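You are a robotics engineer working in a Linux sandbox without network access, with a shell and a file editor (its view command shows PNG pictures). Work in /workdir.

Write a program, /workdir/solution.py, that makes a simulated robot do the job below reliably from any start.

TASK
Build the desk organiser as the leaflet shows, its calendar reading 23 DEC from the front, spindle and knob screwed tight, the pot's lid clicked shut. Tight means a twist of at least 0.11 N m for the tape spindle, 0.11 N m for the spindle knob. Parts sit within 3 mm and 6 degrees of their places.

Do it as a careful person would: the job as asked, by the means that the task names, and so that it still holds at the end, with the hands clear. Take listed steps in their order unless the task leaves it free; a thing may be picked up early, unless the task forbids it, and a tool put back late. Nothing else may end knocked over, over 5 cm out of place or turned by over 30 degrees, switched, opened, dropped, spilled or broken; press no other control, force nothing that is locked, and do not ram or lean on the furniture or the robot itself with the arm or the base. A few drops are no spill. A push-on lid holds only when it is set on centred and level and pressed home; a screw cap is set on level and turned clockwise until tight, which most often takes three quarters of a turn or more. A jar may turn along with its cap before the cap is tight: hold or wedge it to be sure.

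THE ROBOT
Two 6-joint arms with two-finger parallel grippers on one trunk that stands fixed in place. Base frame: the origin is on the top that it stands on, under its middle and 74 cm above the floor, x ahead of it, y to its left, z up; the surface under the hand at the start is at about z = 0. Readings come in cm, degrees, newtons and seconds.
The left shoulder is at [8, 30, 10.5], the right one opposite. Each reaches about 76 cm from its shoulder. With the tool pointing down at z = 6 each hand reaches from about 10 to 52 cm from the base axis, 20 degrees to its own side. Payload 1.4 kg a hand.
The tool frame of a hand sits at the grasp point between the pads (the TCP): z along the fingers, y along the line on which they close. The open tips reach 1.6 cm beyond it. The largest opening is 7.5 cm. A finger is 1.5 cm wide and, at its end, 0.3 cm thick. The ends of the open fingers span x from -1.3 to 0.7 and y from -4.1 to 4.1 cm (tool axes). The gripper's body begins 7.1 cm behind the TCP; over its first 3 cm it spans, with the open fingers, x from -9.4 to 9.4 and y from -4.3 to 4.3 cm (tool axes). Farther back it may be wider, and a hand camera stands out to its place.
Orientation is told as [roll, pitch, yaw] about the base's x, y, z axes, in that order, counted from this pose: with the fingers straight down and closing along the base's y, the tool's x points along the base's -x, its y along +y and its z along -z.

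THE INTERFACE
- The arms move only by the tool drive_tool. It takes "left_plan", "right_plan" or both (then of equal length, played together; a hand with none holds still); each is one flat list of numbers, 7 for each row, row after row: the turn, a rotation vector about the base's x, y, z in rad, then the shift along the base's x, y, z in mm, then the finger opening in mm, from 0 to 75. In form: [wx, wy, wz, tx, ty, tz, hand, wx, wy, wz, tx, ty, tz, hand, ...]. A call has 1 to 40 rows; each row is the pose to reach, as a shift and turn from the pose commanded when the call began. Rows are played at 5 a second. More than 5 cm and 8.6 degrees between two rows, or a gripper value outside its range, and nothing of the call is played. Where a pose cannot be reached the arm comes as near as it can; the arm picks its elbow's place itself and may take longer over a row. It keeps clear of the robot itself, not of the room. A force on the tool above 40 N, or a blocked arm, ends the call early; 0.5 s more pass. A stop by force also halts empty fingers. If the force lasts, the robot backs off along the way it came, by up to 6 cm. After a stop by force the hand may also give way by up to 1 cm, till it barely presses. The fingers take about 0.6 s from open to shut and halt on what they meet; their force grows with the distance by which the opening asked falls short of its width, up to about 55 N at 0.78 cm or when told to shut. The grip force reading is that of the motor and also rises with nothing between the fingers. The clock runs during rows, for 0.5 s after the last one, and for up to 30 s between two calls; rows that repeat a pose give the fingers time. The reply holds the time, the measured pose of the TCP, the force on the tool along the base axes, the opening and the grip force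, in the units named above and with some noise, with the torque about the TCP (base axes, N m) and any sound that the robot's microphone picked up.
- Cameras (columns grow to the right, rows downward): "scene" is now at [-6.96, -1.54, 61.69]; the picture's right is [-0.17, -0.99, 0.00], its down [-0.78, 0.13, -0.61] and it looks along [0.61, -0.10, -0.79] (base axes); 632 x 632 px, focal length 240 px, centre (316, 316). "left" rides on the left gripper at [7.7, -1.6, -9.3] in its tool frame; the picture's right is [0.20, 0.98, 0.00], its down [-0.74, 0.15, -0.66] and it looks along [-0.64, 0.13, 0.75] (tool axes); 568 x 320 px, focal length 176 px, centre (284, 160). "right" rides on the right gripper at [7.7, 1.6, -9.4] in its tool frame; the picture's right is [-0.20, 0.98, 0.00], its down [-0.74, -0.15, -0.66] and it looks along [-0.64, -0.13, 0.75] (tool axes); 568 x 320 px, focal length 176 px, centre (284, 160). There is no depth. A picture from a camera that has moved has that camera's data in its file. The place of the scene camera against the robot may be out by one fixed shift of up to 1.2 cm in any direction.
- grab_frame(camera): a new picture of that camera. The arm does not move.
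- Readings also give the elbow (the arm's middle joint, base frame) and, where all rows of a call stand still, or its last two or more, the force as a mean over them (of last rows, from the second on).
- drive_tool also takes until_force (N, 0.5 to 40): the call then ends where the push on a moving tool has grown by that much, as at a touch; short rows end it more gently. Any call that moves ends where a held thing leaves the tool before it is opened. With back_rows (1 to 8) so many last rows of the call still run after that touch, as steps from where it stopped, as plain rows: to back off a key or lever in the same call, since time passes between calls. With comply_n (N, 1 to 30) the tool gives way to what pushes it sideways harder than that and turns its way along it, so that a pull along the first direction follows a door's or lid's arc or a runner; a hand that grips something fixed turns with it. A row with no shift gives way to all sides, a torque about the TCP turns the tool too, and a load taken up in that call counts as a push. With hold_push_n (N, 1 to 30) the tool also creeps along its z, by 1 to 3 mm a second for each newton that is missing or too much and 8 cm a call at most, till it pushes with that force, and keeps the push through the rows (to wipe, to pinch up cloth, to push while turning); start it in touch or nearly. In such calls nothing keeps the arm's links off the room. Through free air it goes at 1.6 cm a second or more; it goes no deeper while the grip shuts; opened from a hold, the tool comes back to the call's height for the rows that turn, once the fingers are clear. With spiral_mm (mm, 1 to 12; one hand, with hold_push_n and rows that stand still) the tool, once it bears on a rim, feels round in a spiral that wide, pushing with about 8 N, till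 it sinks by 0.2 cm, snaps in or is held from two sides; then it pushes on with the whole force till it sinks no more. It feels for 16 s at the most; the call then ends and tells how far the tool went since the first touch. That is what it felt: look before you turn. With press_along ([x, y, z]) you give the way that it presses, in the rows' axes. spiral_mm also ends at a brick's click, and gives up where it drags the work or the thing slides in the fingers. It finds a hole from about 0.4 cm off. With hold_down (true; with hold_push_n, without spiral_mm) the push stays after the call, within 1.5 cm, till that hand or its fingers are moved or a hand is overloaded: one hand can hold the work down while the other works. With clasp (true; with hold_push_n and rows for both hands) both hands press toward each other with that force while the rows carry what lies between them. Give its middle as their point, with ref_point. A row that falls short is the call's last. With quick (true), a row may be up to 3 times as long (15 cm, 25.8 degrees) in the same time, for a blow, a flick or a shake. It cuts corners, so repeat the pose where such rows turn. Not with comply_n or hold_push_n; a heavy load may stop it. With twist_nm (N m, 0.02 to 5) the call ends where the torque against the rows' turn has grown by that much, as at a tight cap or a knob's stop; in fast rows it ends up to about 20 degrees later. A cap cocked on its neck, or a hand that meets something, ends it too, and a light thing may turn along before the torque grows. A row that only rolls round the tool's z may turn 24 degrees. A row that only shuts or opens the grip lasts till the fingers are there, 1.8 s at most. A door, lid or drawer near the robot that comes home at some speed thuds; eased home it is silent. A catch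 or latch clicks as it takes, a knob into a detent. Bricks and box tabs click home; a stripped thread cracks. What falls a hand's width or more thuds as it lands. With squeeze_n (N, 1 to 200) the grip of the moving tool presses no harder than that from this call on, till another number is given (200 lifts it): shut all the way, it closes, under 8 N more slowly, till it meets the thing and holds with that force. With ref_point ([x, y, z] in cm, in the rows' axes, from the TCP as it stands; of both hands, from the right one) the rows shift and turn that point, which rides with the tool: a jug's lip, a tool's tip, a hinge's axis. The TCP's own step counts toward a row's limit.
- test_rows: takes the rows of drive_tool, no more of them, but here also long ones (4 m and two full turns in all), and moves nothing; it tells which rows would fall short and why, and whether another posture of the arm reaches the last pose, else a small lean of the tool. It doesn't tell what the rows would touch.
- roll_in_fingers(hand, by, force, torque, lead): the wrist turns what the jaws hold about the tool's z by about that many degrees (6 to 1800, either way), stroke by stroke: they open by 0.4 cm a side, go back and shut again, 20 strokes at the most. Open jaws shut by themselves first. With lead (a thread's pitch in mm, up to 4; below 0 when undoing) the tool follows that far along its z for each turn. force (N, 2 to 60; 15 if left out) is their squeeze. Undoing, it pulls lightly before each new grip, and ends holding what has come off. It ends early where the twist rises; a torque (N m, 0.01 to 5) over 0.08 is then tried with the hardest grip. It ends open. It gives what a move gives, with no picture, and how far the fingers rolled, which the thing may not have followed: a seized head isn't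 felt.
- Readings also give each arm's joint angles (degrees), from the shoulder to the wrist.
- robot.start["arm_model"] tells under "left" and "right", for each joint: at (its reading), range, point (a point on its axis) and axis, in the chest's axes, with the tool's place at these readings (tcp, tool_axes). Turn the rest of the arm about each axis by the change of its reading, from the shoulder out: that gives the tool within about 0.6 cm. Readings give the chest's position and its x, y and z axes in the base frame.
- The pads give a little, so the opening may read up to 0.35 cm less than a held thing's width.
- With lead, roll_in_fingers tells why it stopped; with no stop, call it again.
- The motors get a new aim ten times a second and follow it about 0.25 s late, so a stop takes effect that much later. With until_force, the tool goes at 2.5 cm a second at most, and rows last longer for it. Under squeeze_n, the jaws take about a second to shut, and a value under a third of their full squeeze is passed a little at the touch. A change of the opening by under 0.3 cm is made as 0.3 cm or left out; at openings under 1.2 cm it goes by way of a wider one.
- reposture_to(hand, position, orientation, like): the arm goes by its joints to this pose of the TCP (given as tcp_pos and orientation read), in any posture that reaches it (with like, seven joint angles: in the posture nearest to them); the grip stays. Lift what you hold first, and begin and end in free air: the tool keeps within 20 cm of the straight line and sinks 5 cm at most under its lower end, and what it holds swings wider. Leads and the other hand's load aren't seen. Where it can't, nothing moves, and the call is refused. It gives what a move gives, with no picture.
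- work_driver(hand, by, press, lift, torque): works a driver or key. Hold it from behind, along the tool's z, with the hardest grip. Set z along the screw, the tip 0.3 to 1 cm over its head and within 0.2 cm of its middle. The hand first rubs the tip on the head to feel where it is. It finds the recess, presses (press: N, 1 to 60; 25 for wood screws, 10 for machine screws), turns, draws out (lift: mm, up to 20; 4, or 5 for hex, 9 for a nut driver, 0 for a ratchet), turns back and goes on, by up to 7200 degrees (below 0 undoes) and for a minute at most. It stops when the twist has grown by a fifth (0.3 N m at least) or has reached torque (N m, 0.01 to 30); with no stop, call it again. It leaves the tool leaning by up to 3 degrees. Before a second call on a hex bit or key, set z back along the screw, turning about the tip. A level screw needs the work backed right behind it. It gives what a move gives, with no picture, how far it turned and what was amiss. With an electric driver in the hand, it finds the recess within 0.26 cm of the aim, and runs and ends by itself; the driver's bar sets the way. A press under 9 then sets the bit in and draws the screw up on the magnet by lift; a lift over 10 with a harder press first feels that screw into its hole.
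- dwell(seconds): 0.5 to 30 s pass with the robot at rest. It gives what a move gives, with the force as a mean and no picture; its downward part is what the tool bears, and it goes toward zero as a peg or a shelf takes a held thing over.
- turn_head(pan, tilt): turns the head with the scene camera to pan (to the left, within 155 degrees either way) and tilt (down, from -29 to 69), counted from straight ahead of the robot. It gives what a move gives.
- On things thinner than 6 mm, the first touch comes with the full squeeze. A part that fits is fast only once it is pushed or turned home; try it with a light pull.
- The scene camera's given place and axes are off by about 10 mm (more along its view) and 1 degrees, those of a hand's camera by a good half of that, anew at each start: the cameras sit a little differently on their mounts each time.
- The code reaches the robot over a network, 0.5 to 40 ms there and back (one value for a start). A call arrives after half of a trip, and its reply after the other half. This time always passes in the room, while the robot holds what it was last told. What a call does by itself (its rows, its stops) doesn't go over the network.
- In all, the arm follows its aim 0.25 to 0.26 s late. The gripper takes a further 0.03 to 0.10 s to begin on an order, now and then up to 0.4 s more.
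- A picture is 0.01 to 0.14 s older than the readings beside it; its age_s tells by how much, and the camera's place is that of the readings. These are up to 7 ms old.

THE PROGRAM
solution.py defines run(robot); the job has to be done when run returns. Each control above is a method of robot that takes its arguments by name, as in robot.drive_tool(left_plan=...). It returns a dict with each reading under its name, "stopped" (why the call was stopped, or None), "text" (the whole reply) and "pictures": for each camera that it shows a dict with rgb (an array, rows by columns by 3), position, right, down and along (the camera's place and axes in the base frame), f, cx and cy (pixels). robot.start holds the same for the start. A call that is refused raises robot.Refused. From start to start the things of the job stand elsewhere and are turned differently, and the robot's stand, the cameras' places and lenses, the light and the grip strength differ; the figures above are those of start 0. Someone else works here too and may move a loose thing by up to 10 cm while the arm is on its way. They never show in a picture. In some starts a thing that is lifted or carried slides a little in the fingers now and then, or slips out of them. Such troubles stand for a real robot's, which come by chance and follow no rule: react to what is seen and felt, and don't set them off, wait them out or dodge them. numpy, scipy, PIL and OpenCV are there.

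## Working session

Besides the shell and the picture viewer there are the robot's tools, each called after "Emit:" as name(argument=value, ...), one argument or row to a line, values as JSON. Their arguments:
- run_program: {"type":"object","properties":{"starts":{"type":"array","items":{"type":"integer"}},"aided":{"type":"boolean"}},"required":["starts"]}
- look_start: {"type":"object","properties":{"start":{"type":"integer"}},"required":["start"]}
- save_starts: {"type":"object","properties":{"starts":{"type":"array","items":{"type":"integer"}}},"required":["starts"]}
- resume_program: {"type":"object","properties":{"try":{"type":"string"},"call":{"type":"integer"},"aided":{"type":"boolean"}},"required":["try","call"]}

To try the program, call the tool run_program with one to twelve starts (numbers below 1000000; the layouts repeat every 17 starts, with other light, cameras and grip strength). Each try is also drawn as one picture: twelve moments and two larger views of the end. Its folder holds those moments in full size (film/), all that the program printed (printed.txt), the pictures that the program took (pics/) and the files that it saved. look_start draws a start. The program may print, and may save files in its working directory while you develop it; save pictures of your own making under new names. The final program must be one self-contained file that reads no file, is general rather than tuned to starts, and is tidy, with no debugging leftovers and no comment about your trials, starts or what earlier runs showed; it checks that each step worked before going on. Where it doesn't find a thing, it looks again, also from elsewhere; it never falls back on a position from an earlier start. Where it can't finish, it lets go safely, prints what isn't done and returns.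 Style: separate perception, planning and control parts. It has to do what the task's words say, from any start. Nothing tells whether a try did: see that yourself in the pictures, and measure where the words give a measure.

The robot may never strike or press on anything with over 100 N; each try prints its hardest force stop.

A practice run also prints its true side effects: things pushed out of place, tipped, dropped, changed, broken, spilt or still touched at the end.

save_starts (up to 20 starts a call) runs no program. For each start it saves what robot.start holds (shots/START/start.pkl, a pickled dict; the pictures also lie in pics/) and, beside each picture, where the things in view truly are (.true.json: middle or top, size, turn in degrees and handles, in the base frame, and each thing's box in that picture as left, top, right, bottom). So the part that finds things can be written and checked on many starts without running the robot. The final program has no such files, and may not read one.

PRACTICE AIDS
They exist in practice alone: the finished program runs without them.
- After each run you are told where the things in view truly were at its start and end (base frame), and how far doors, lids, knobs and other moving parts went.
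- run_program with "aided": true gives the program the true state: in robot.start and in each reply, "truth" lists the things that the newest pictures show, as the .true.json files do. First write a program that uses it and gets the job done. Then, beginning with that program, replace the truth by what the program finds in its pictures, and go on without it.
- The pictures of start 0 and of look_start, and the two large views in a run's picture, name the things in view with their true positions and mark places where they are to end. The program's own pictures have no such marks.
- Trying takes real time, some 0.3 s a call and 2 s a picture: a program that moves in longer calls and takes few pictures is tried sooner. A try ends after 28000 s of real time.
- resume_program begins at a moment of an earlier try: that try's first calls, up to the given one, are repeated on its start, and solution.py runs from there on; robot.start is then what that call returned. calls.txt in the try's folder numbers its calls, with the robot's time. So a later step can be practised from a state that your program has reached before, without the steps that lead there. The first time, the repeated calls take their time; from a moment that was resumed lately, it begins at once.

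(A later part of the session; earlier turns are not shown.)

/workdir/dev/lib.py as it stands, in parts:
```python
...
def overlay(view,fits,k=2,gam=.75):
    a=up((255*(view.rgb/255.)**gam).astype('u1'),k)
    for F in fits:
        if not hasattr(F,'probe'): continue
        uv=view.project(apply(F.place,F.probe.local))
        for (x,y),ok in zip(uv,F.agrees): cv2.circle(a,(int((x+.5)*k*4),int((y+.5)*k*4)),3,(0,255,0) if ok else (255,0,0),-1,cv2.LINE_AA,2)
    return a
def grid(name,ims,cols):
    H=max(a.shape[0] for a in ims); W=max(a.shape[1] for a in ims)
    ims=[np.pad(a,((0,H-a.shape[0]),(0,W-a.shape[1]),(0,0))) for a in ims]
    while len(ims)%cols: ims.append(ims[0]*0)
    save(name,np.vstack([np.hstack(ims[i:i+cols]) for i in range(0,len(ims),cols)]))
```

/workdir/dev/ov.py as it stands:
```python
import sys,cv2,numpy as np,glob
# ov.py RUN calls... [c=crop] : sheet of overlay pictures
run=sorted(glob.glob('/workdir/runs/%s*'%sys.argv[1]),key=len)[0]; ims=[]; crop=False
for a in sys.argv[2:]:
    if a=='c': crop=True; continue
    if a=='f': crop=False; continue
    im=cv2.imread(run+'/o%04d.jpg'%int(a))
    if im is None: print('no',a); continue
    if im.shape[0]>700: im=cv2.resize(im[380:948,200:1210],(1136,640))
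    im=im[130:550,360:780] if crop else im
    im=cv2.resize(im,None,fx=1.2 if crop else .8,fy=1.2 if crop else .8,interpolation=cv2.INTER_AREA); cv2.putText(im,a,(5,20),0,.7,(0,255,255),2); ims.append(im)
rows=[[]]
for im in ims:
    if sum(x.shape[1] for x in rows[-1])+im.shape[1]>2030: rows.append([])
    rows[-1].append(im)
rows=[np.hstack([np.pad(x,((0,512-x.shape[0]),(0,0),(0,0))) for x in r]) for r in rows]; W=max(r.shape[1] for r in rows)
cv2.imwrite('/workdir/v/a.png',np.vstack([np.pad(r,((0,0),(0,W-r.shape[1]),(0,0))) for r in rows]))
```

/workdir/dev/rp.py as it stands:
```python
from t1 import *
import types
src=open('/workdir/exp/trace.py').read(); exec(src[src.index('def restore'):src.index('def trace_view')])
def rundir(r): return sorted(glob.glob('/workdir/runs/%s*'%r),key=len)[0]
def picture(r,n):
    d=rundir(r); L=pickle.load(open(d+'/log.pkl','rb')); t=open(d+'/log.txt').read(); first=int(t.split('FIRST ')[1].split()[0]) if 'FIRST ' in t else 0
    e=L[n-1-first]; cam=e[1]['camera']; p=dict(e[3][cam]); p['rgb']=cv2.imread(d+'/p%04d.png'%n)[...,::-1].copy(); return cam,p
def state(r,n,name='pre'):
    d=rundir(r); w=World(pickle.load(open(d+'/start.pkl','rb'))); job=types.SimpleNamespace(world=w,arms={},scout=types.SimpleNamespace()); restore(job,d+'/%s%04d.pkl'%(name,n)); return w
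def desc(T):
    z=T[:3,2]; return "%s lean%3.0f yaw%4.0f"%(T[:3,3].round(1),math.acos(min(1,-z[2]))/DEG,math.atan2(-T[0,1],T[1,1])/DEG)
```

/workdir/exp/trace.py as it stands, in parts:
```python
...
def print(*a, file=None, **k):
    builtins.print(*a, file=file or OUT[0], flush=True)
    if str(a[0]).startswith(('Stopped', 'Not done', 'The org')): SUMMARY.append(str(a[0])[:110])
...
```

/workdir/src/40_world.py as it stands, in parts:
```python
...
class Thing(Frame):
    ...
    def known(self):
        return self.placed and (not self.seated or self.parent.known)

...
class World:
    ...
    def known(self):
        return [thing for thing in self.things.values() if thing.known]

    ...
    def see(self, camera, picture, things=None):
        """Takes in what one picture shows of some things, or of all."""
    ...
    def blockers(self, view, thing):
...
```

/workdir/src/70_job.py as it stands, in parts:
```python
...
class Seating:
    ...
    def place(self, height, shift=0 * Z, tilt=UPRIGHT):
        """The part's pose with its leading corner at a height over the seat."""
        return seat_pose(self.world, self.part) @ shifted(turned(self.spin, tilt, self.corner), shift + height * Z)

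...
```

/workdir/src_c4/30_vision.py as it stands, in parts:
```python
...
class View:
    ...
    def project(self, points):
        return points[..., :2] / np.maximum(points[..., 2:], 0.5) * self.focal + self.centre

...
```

```bash
cd /workdir && grep -h "final" runs/014_start26/log.txt runs/014_start17/log.txt runs/014_start21/log.txt | cut -c1-80 | paste - - | column -t -s$'\t' | head -40; cat dev/hist.py; grep -n -B3 -A12 "not made out" runs/014_start26/log.txt | grep -v "^.*   >" | cut -c1-160 | head -50
```

```text
from rp import *
# hist.py RUN part from to : loose single-picture fits of a part against its seat
run,name,a,b=sys.argv[1],sys.argv[2],int(sys.argv[3]),int(sys.argv[4])
for f in sorted(glob.glob(rundir(run)+'/pre*.pkl')):
    n=int(f[-8:-4])
    if not a<=n<=b: continue
    w=state(run,n); cam,p=picture(run,n)
    if cam=='scene': continue
    v=w.see(cam,p); t=w.things[name]
    if not t.known: continue
    C=inverse(w.cameras[cam].pose); cov=doubt(.25,.25,5,0 if t.kind.round else 3)
    F=Fit(v,t.shape,C@t.pose,cov,w.cameras[cam].pose[2,:3],w.blockers(v,t))
    if F.length<50: continue
    loc=inverse(seat_pose(w,t))@inverse(C)@F.place; sp=t.kind.spins; rv=min((rotvec(loc@s) for s in sp),key=norm)
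    print(n,cam[0],'seen',int(t.seen==w.looks),'est',seat_error(w,t)[0].round(2),round(seat_error(w,t)[1]/DEG,1),'fit',loc[:3,3].round(2),(rv/DEG).round(1),'q %.2f len %d'%(F.quality,F.length))
539-MOVE call 500 cpu 50 lid right [ 30.9 -46.8   3.7] lean0 yaw-40 -> [ 24.2 -24.5   6.9] lean0 yaw24 seat
540-  look 502 right 
541-  pick lid seen False [-0.01  0.    0.  ] [-0. -0.  0.]
542:  SETBACK the lid was not made out
543-  view lid [ 30.95 -46.81   2.08] right
544-  look 504 right lid?
545-  view lid [ 30.95 -46.82   2.08] right
546-  look 506 right lid?
547-  view lid [ 30.96 -46.82   2.07] right
548-  look 508 right 
549-MOVE call 508 cpu 51 lid right [ 30.9 -46.8   3.7] lean0 yaw-40 -> [ 24.2 -24.5   6.9] lean0 yaw24 seat
550-  look 510 right 
551-  pick lid seen False [ 0.   -0.01 -0.  ] [-0. -0.  0.]
552:  SETBACK the lid was not made out
553-  view lid [ 30.96 -46.83   2.08] right
554-  look 512 right lid?
555-  view lid [ 30.95 -46.83   2.08] right
556-  look 514 right lid?
557-  view lid [ 30.96 -46.83   2.08] right
558-  look 516 right 
559-MOVE call 516 cpu 52 lid right [ 30.9 -46.8   3.7] lean0 yaw-40 -> [ 24.2 -24.6   6.9] lean0 yaw24 seat
560-  look 518 right 
561-  pick lid seen True [ 0.   -0.01  0.  ] [0.01 0.02 0.  ]
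562-  settle [-0.11  0.01 -0.06] [-0.09  0.09  0.16]
563-  settle [ 0.09 -0.02 -0.13] [-0.08  0.26 -0.22]
564-  settle [ 0.08 -0.07  0.04] [ 0.07 -0.33  0.25]bash: column: command not found
```

```bash
cd /workdir && grep -h "final" runs/014_start26/log.txt runs/014_start17/log.txt runs/014_start21/log.txt | cut -c8-80 | paste - - - | head -40; cd dev; OMP_NUM_THREADS=1 python3 hist.py 014_start26 "green roll" 100 600 | awk 'NR%3==0' | head -30; cd ..; python3 dev/ov.py 014_start26 c 502 504 508 510 585 589 593 595
```

```text
 spindle False [ 0.01 -0.02  0.03] 0.27	 pink roll True [-0.03  0.03  0.08] 2.7	 green roll False [-0.06 -0.02  0.15] 5.48
 blue roll True [-0.04  0.06 -0.02] 0.15	 knob False [ 0.03 -0.01  0.12] 0.14	 teal divider True [-0.15  0.06 -0.06] 0.54
 orange divider True [-0.03  0.03  0.03] 0.38	 yellow divider True [ 0.02 -0.03  0.02] 0.26	 white divider True [-0.06  0.03  0.02] 1.36
 teal cube True [-0.07 -0.01  0.27] 8.43	 orange cube True [-0.05 -0.06  0.02] 0.4	 month bar True [ 0.01 -0.06  0.01] 0.44
 pot False [ 0.05 -0.04  0.05] 0.23	 lid True [ 0.   -0.01 -0.03] 0.35	 teal cup True [0.   0.02 0.01] 0.4
 orange cup True [-0.05 -0.01 -0.01] 0.28	 yellow cup True [-0.02  0.03  0.  ] 0.25	 spindle False [ 0.02 -0.02  0.01] 0.09
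 pink roll True [0.1  0.04 0.01] 3.65	 green roll False [-0.06  0.01  0.01] 3.27	 blue roll True [0.   0.06 0.  ] 0.32
 knob True [ 0.03 -0.02  0.14] 0.21	 teal divider True [-0.12 -0.1  -0.26] 6.3	 orange divider True [0.   0.   0.02] 0.22
 yellow divider True [-0.05  0.01  0.02] 0.28	 white divider True [-0.07  0.01  0.02] 0.6	 teal cube True [-0.    0.04  0.  ] 0.51
 orange cube True [-0.01  0.03 -0.  ] 0.24	 month bar True [-0.01 -0.05 -0.03] 0.38	 pot True [-0.02 -0.06  0.06] 0.2
 lid True [ 0.01 -0.03 -0.01] 0.08	 teal cup True [-0.01  0.   -0.04] 0.23	 orange cup True [ 0.01 -0.04 -0.04] 0.09
 yellow cup True [-0.   -0.02 -0.02] 0.04	 spindle False [ 0.02 -0.02  0.01] 0.09	 pink roll True [0.1  0.04 0.01] 3.73
 green roll True [-0.06  0.01  0.01] 3.23	 blue roll True [0.   0.06 0.  ] 0.32	 knob True [ 0.03 -0.02  0.14] 0.2
 teal divider True [-0.02  0.    0.02] 0.13	 orange divider True [-0.    0.    0.02] 0.21	 yellow divider True [-0.05  0.01  0.02] 0.26
 white divider True [-0.07  0.01  0.02] 0.58	 teal cube True [-0.    0.04  0.  ] 0.51	 orange cube True [-0.01  0.03 -0.  ] 0.28
 month bar True [-0.01 -0.05 -0.03] 0.39	 pot True [-0.01 -0.06  0.06] 0.19	 lid True [ 0.01 -0.03 -0.01] 0.04
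 teal cup True [-0.01  0.01 -0.03] 0.16	 orange cup True [ 0.01 -0.04 -0.03] 0.03	 yellow cup True [-0.01 -0.02 -0.02] 0.13
 spindle False [ 0.02 -0.01 -0.01] 0.14	 pink roll True [ 0.    0.08 -0.03] 1.5	 green roll True [0.02 0.01 0.02] 3.95
 blue roll True [-0.06  0.02 -0.01] 0.2	 knob True [ 0.01 -0.02  0.14] 0.14	 teal divider True [-0.07 -0.02  0.03] 0.31
 orange divider True [-0.06 -0.04  0.03] 0.52	 yellow divider True [-0.08 -0.06  0.02] 0.48	 white divider True [-0.04 -0.02  0.02] 0.49
 teal cube True [-0.05 -0.07  0.23] 8.73	 orange cube True [ 0.03  0.02 -0.02] 0.61	 month bar True [-0.04 -0.05 -0.02] 0.74
 pot True [ 0.02  0.01 -0.  ] 0.31	 lid True [-0.01 -0.01 -0.03] 0.28	 teal cup True [0.03 0.   0.02] 0.09
 orange cup True [-0.03 -0.06 -0.05] 0.24	 yellow cup True [ 0.02 -0.03  0.  ] 0.12	
121 r seen 1 est [-0.06  0.1   5.74] 0.6 fit [-0.05  0.13  5.72] [-1.8 -0.6  0. ] q 0.90 len 293
130 r seen 1 est [-0.04 -0.02 -0.02] 0.1 fit [-0.03  0.01 -0.09] [2.4 0.7 0.3] q 0.75 len 263
142 r seen 0 est [-0.05 -0.02 -0.02] 0.2 fit [-0.1  -0.02 -0.  ] [-0.2  0.7  0.3] q 0.81 len 77
154 r seen 1 est [-0.06 -0.03 -0.02] 0.3 fit [-0.08 -0.02  0.01] [-3.8 -0.8  0.3] q 0.81 len 143
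166 r seen 0 est [-0.06 -0.02 -0.01] 0.3 fit [-0.14 -0.06  0.02] [-0.4 -0.1  0.3] q 0.49 len 69
178 r seen 0 est [-0.06 -0.02 -0.02] 0.3 fit [-0.13 -0.07 -0.  ] [-0.4  0.2  0.3] q 0.70 len 76
190 r seen 0 est [-0.06 -0.02 -0.02] 0.3 fit [-0.13 -0.06  0.02] [-0.4 -0.8  0.3] q 0.67 len 63
202 r seen 0 est [-0.06 -0.02 -0.02] 0.3 fit [-0.09 -0.01  0.01] [2.  1.5 0.3] q 0.64 len 132
223 l seen 1 est [-0.06 -0.02 -0.01] 0.3 fit [-0.04 -0.03  0.04] [ 0.9 -2.2  0.3] q 0.75 len 54
239 l seen 1 est [-0.06 -0.03  0.  ] 0.3 fit [-0.05 -0.06 -0.02] [-2.3 -2.1  0.3] q 0.96 len 57
402 l seen 1 est [-0.06 -0.03  0.01] 0.3 fit [-0.03  0.02  0.05] [ 0.9 -1.9  0.3] q 0.96 len 66
417 r seen 1 est [-0.06 -0.03  0.02] 0.4 fit [ 0.   -0.04  0.07] [ 0.2 -1.2  0.3] q 0.72 len 88
427 r seen 0 est [-0.05 -0.03  0.02] 0.4 fit [-0.03 -0.06  0.07] [0.8 0.3 0.3] q 0.53 len 81
442 r seen 0 est [-0.05 -0.03  0.02] 0.4 fit [-0.05  0.04  0.04] [-1.1  1.5  0.3] q 0.56 len 87
453 r seen 0 est [-0.05 -0.03  0.02] 0.4 fit [ 0.02 -0.    0.06] [-1.7 -2.2  0.3] q 0.67 len 72
462 r seen 0 est [-0.05 -0.03  0.02] 0.4 fit [0.   0.07 0.03] [-1.6 -2.9  0.3] q 0.66 len 95
498 r seen 1 est [-0.05 -0.03  0.02] 0.6 fit [-0.04 -0.01  0.05] [-2.5  0.   0.3] q 0.88 len 149
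516 r seen 0 est [-0.05 -0.03  0.02] 0.6 fit [-0.07  0.01  0.  ] [-3.   1.9  0.3] q 0.75 len 91
528 r seen 1 est [-0.06 -0.   -0.01] 2.9 fit [-0.06  0.   -0.03] [-2.8  1.2  0.3] q 0.92 len 174
555 r seen 0 est [-0.05  0.01 -0.03] 3.2 fit [0.02 0.   0.  ] [-3.7 -1.2  0.4] q 0.53 len 94
563 r seen 0 est [-0.05  0.01 -0.03] 3.2 fit [ 0.03 -0.04  0.02] [-3.3 -1.3  0.4] q 0.71 len 83
572 r seen 1 est [-0.06 -0.02  0.14] 5.6 fit [-0.06 -0.03  0.14] [-3.  -4.4  0.5] q 0.81 len 180
583 r seen 0 est [-0.06 -0.02  0.15] 5.5 fit [-0.04  0.    0.13] [-3.4 -3.1  0.4] q 0.55 len 112
591 r seen 1 est [-0.04 -0.01  0.03] 4.1 fit [-0.05 -0.    0.06] [ 2.7 -2.1  0.6] q 0.76 len 157
```

View /workdir/v/a.png

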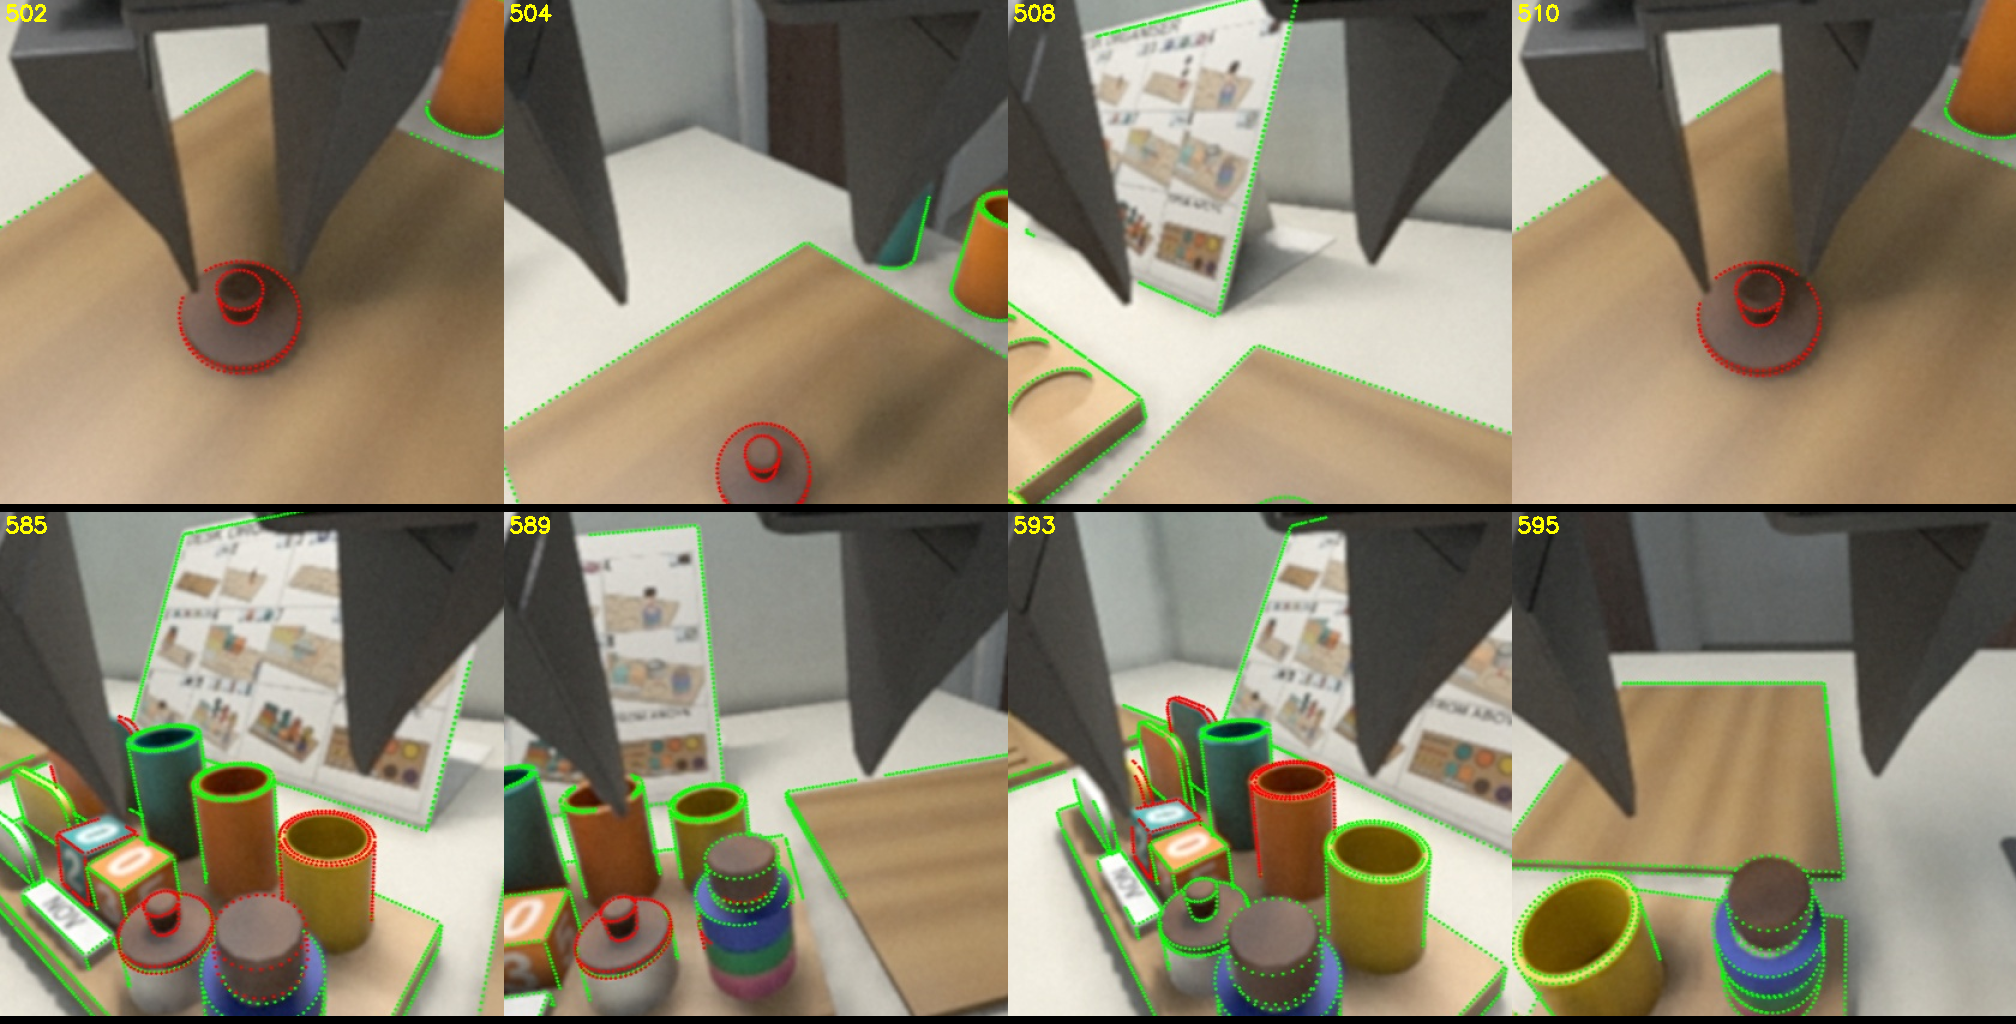

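```bash
cd /workdir/dev && cat > qq.py <<'EOF'
from rp import *
# qq.py RUN calls : per-thing fit qualities when a picture is replayed
run=sys.argv[1]; ims=[]
for n in map(int,sys.argv[2:]):
    w=state(run,n); cam,p=picture(run,n); rec=[]; f0=w.fit
    def fit(view,frame,shape,blockers,extra=0.0):
        F=f0(view,frame,shape,blockers,extra); rec.append((getattr(frame,'name','hand'),np.ndim(extra)>0,F)); return F
    w.fit=fit; before=[t.name for t in w.known()]; v=w.see(cam,p)
    print(n,'lost',[x for x in before if not w.things[x].known],'; '.join('%s%s q%.2f l%d s%.1f'%(a,'*'*b,F.quality,F.length,F.share) for a,b,F in rec if F.length>=40))
    a=overlay(v,[F for a,b,F in rec if not b],3); ims.append(a[::-1,::-1].copy() if cam!='scene' else a)
grid('a',ims,1)
EOF
OMP_NUM_THREADS=1 python3 qq.py 014_start20 326 328 333 335; OMP_NUM_THREADS=1 python3 qq.py 014_start26 502 504 510;  OMP_NUM_THREADS=1 python3 qq.py 014_start22 128 130
```

```text
326 lost [] base q0.71 l224 s0.4; base* q0.67 l228 s0.4; rack q0.96 l216 s0.1; leaflet q0.34 l237 s0.4; leaflet* q0.62 l244 s0.4; white divider q0.97 l66 s0.4; teal cube q0.70 l100 s0.5; teal cube* q0.70 l97 s0.5; teal cube* q0.83 l96 s0.5; orange divider q0.98 l122 s0.5; teal divider q1.00 l52 s0.2; yellow divider q0.94 l88 s0.5
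328 lost [] base q0.74 l112 s0.2; rack q0.75 l219 s0.2; leaflet q0.77 l302 s0.5; teal divider q0.88 l103 s0.5; yellow divider q0.82 l43 s0.2; white divider q0.97 l59 s0.4; teal cube q0.60 l101 s0.5; teal cube* q0.56 l95 s0.5; teal cube* q0.91 l103 s0.5; orange cube q1.00 l90 s0.4; teal cup q0.99 l81 s1.0
333 lost [] hand q0.94 l240 s1.0; base q0.80 l215 s0.3; rack q0.78 l203 s0.2; leaflet q0.76 l318 s0.6; teal divider q0.98 l160 s0.7; white divider q0.88 l55 s0.3; teal cube q0.86 l220 s1.0; orange cube q0.95 l109 s0.5; teal cup q0.99 l81 s1.0; orange divider q0.97 l106 s0.5
335 lost ['teal cube'] base q0.80 l497 s0.3; rack q0.98 l255 s0.2; leaflet q0.84 l252 s0.4; tray q0.90 l57 s0.1; teal divider q0.94 l333 s0.7; orange divider q0.96 l295 s0.6; teal cube q0.01 l219 s1.0; teal cube* q0.05 l220 s1.0; teal cup q0.79 l113 s0.6; yellow divider q0.92 l71 s0.2; yellow cup q0.77 l61 s0.3
502 lost [] tray q1.00 l410 s0.6; lid q0.70 l277 s1.0; lid* q0.72 l270 s1.0; orange cup q0.82 l226 s0.8
504 lost [] tray q1.00 l409 s0.7; leaflet q0.96 l360 s0.3; orange cup q0.79 l248 s1.0; lid q0.68 l221 s1.0; lid* q0.69 l218 s1.0; teal cup q0.97 l40 s0.2
510 lost [] tray q1.00 l411 s0.6; lid q0.68 l279 s0.9; lid* q0.70 l268 s1.0; orange cup q0.78 l245 s0.8
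128 lost [] base q0.99 l1382 s0.9; tray q1.00 l304 s0.4; rack q1.00 l276 s0.3; leaflet q1.00 l72 s0.1; spindle q0.98 l164 s0.5; pink roll q0.93 l136 s0.4; green roll q0.62 l147 s0.4; green roll* q0.65 l149 s0.4; blue roll q0.90 l330 s0.8; orange divider q0.99 l78 s0.5; teal cube q0.86 l117 s1.0; orange cube q0.85 l128 s0.9; pot q0.99 l407 s1.0; lid q0.90 l263 s0.8; orange cup q0.98 l107 s0.3; yellow cup q0.95 l371 s1.0
130 lost ['knob'] tray q1.00 l326 s0.4; knob q0.00 l143 s1.0; knob* q0.00 l136 s0.9; teal cup q0.96 l507 s0.9
```

View /workdir/v/a.png

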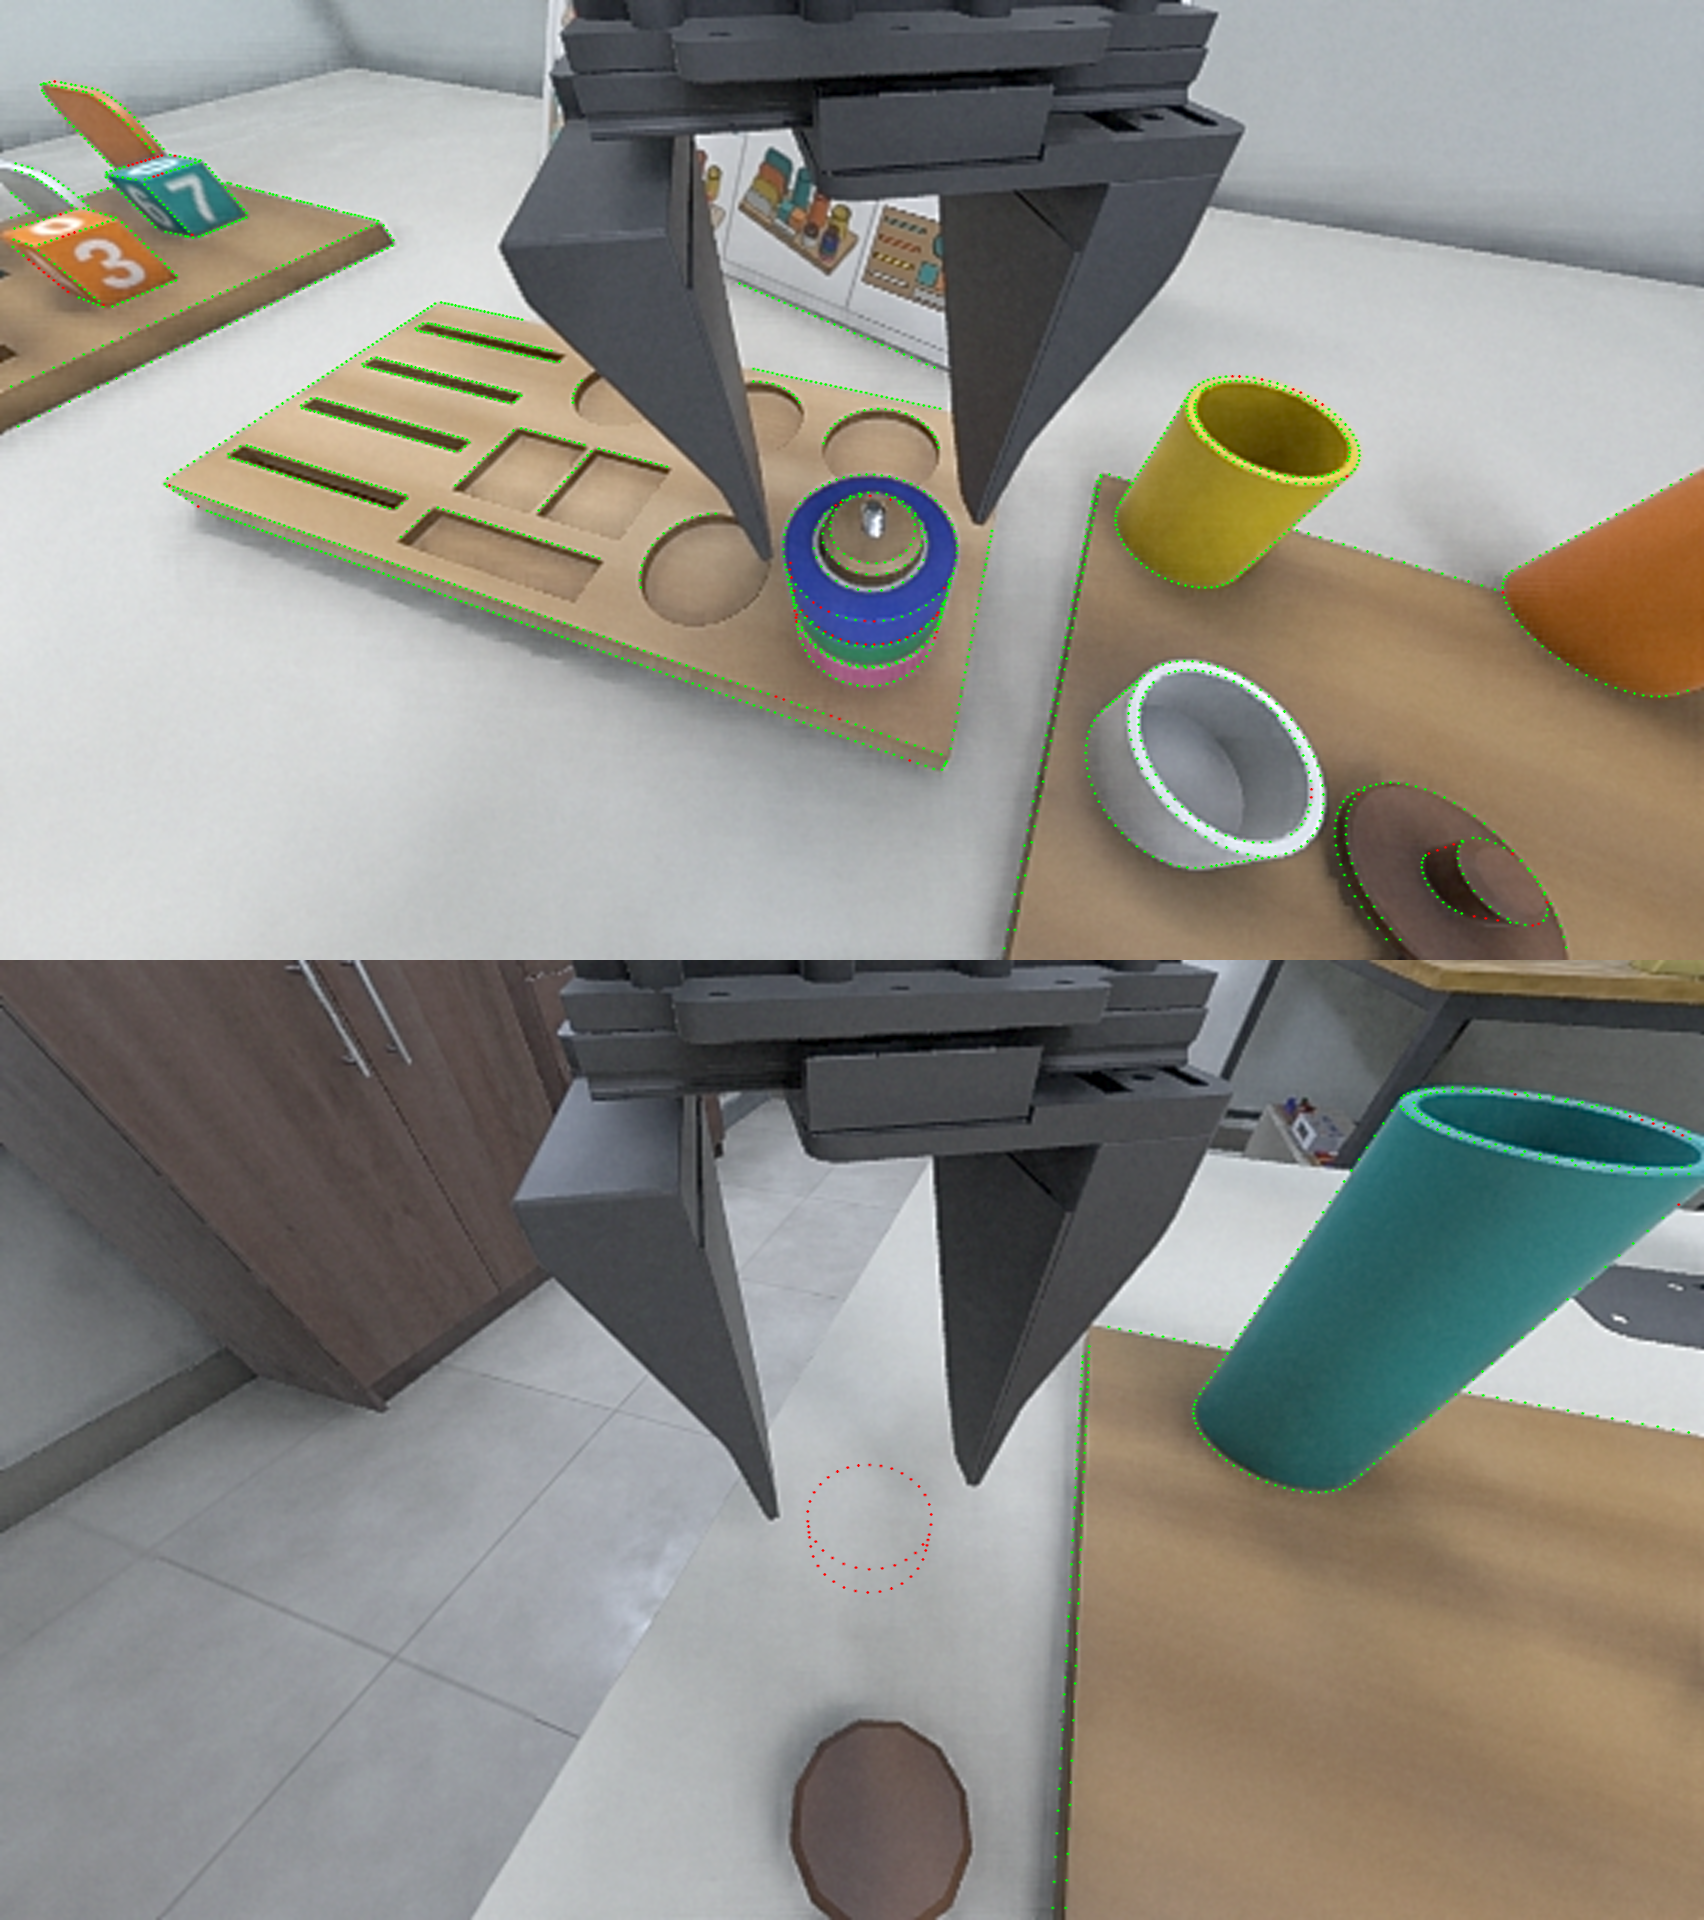

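```bash
cd /workdir/dev && cat > qz.py <<'EOF'
from rp import *
# qz.py part RUN:call ... : zoomed fit of one part with agreeing edges
name=sys.argv[1]; ims=[]; R=45; K=5
for a in sys.argv[2:]:
    run,n=a.split(':'); n=int(n); w=state(run,n); cam,p=picture(run,n); t=w.things[name]; v=w.see(cam,p,[x for x in w.known() if x is not t])
    F=w.fit(v,t,t.shape,w.blockers(v,t)); im=overlay(v,[F],K); c=(v.project(F.place[:3,3])*K).astype(int)
    im=np.pad(im,((R*K,R*K),(R*K,R*K),(0,0)))[c[1]:c[1]+2*R*K,c[0]:c[0]+2*R*K][::-1,::-1].copy(); cv2.putText(im,'%d q%.2f'%(n,F.quality),(5,20),0,.7,(255,255,0),2); ims.append(im)
grid('a',ims,4)
EOF
OMP_NUM_THREADS=1 python3 qz.py lid 014_start26:502 014_start26:504 014_start26:585 014_start26:589
```

```text
(no output)
```

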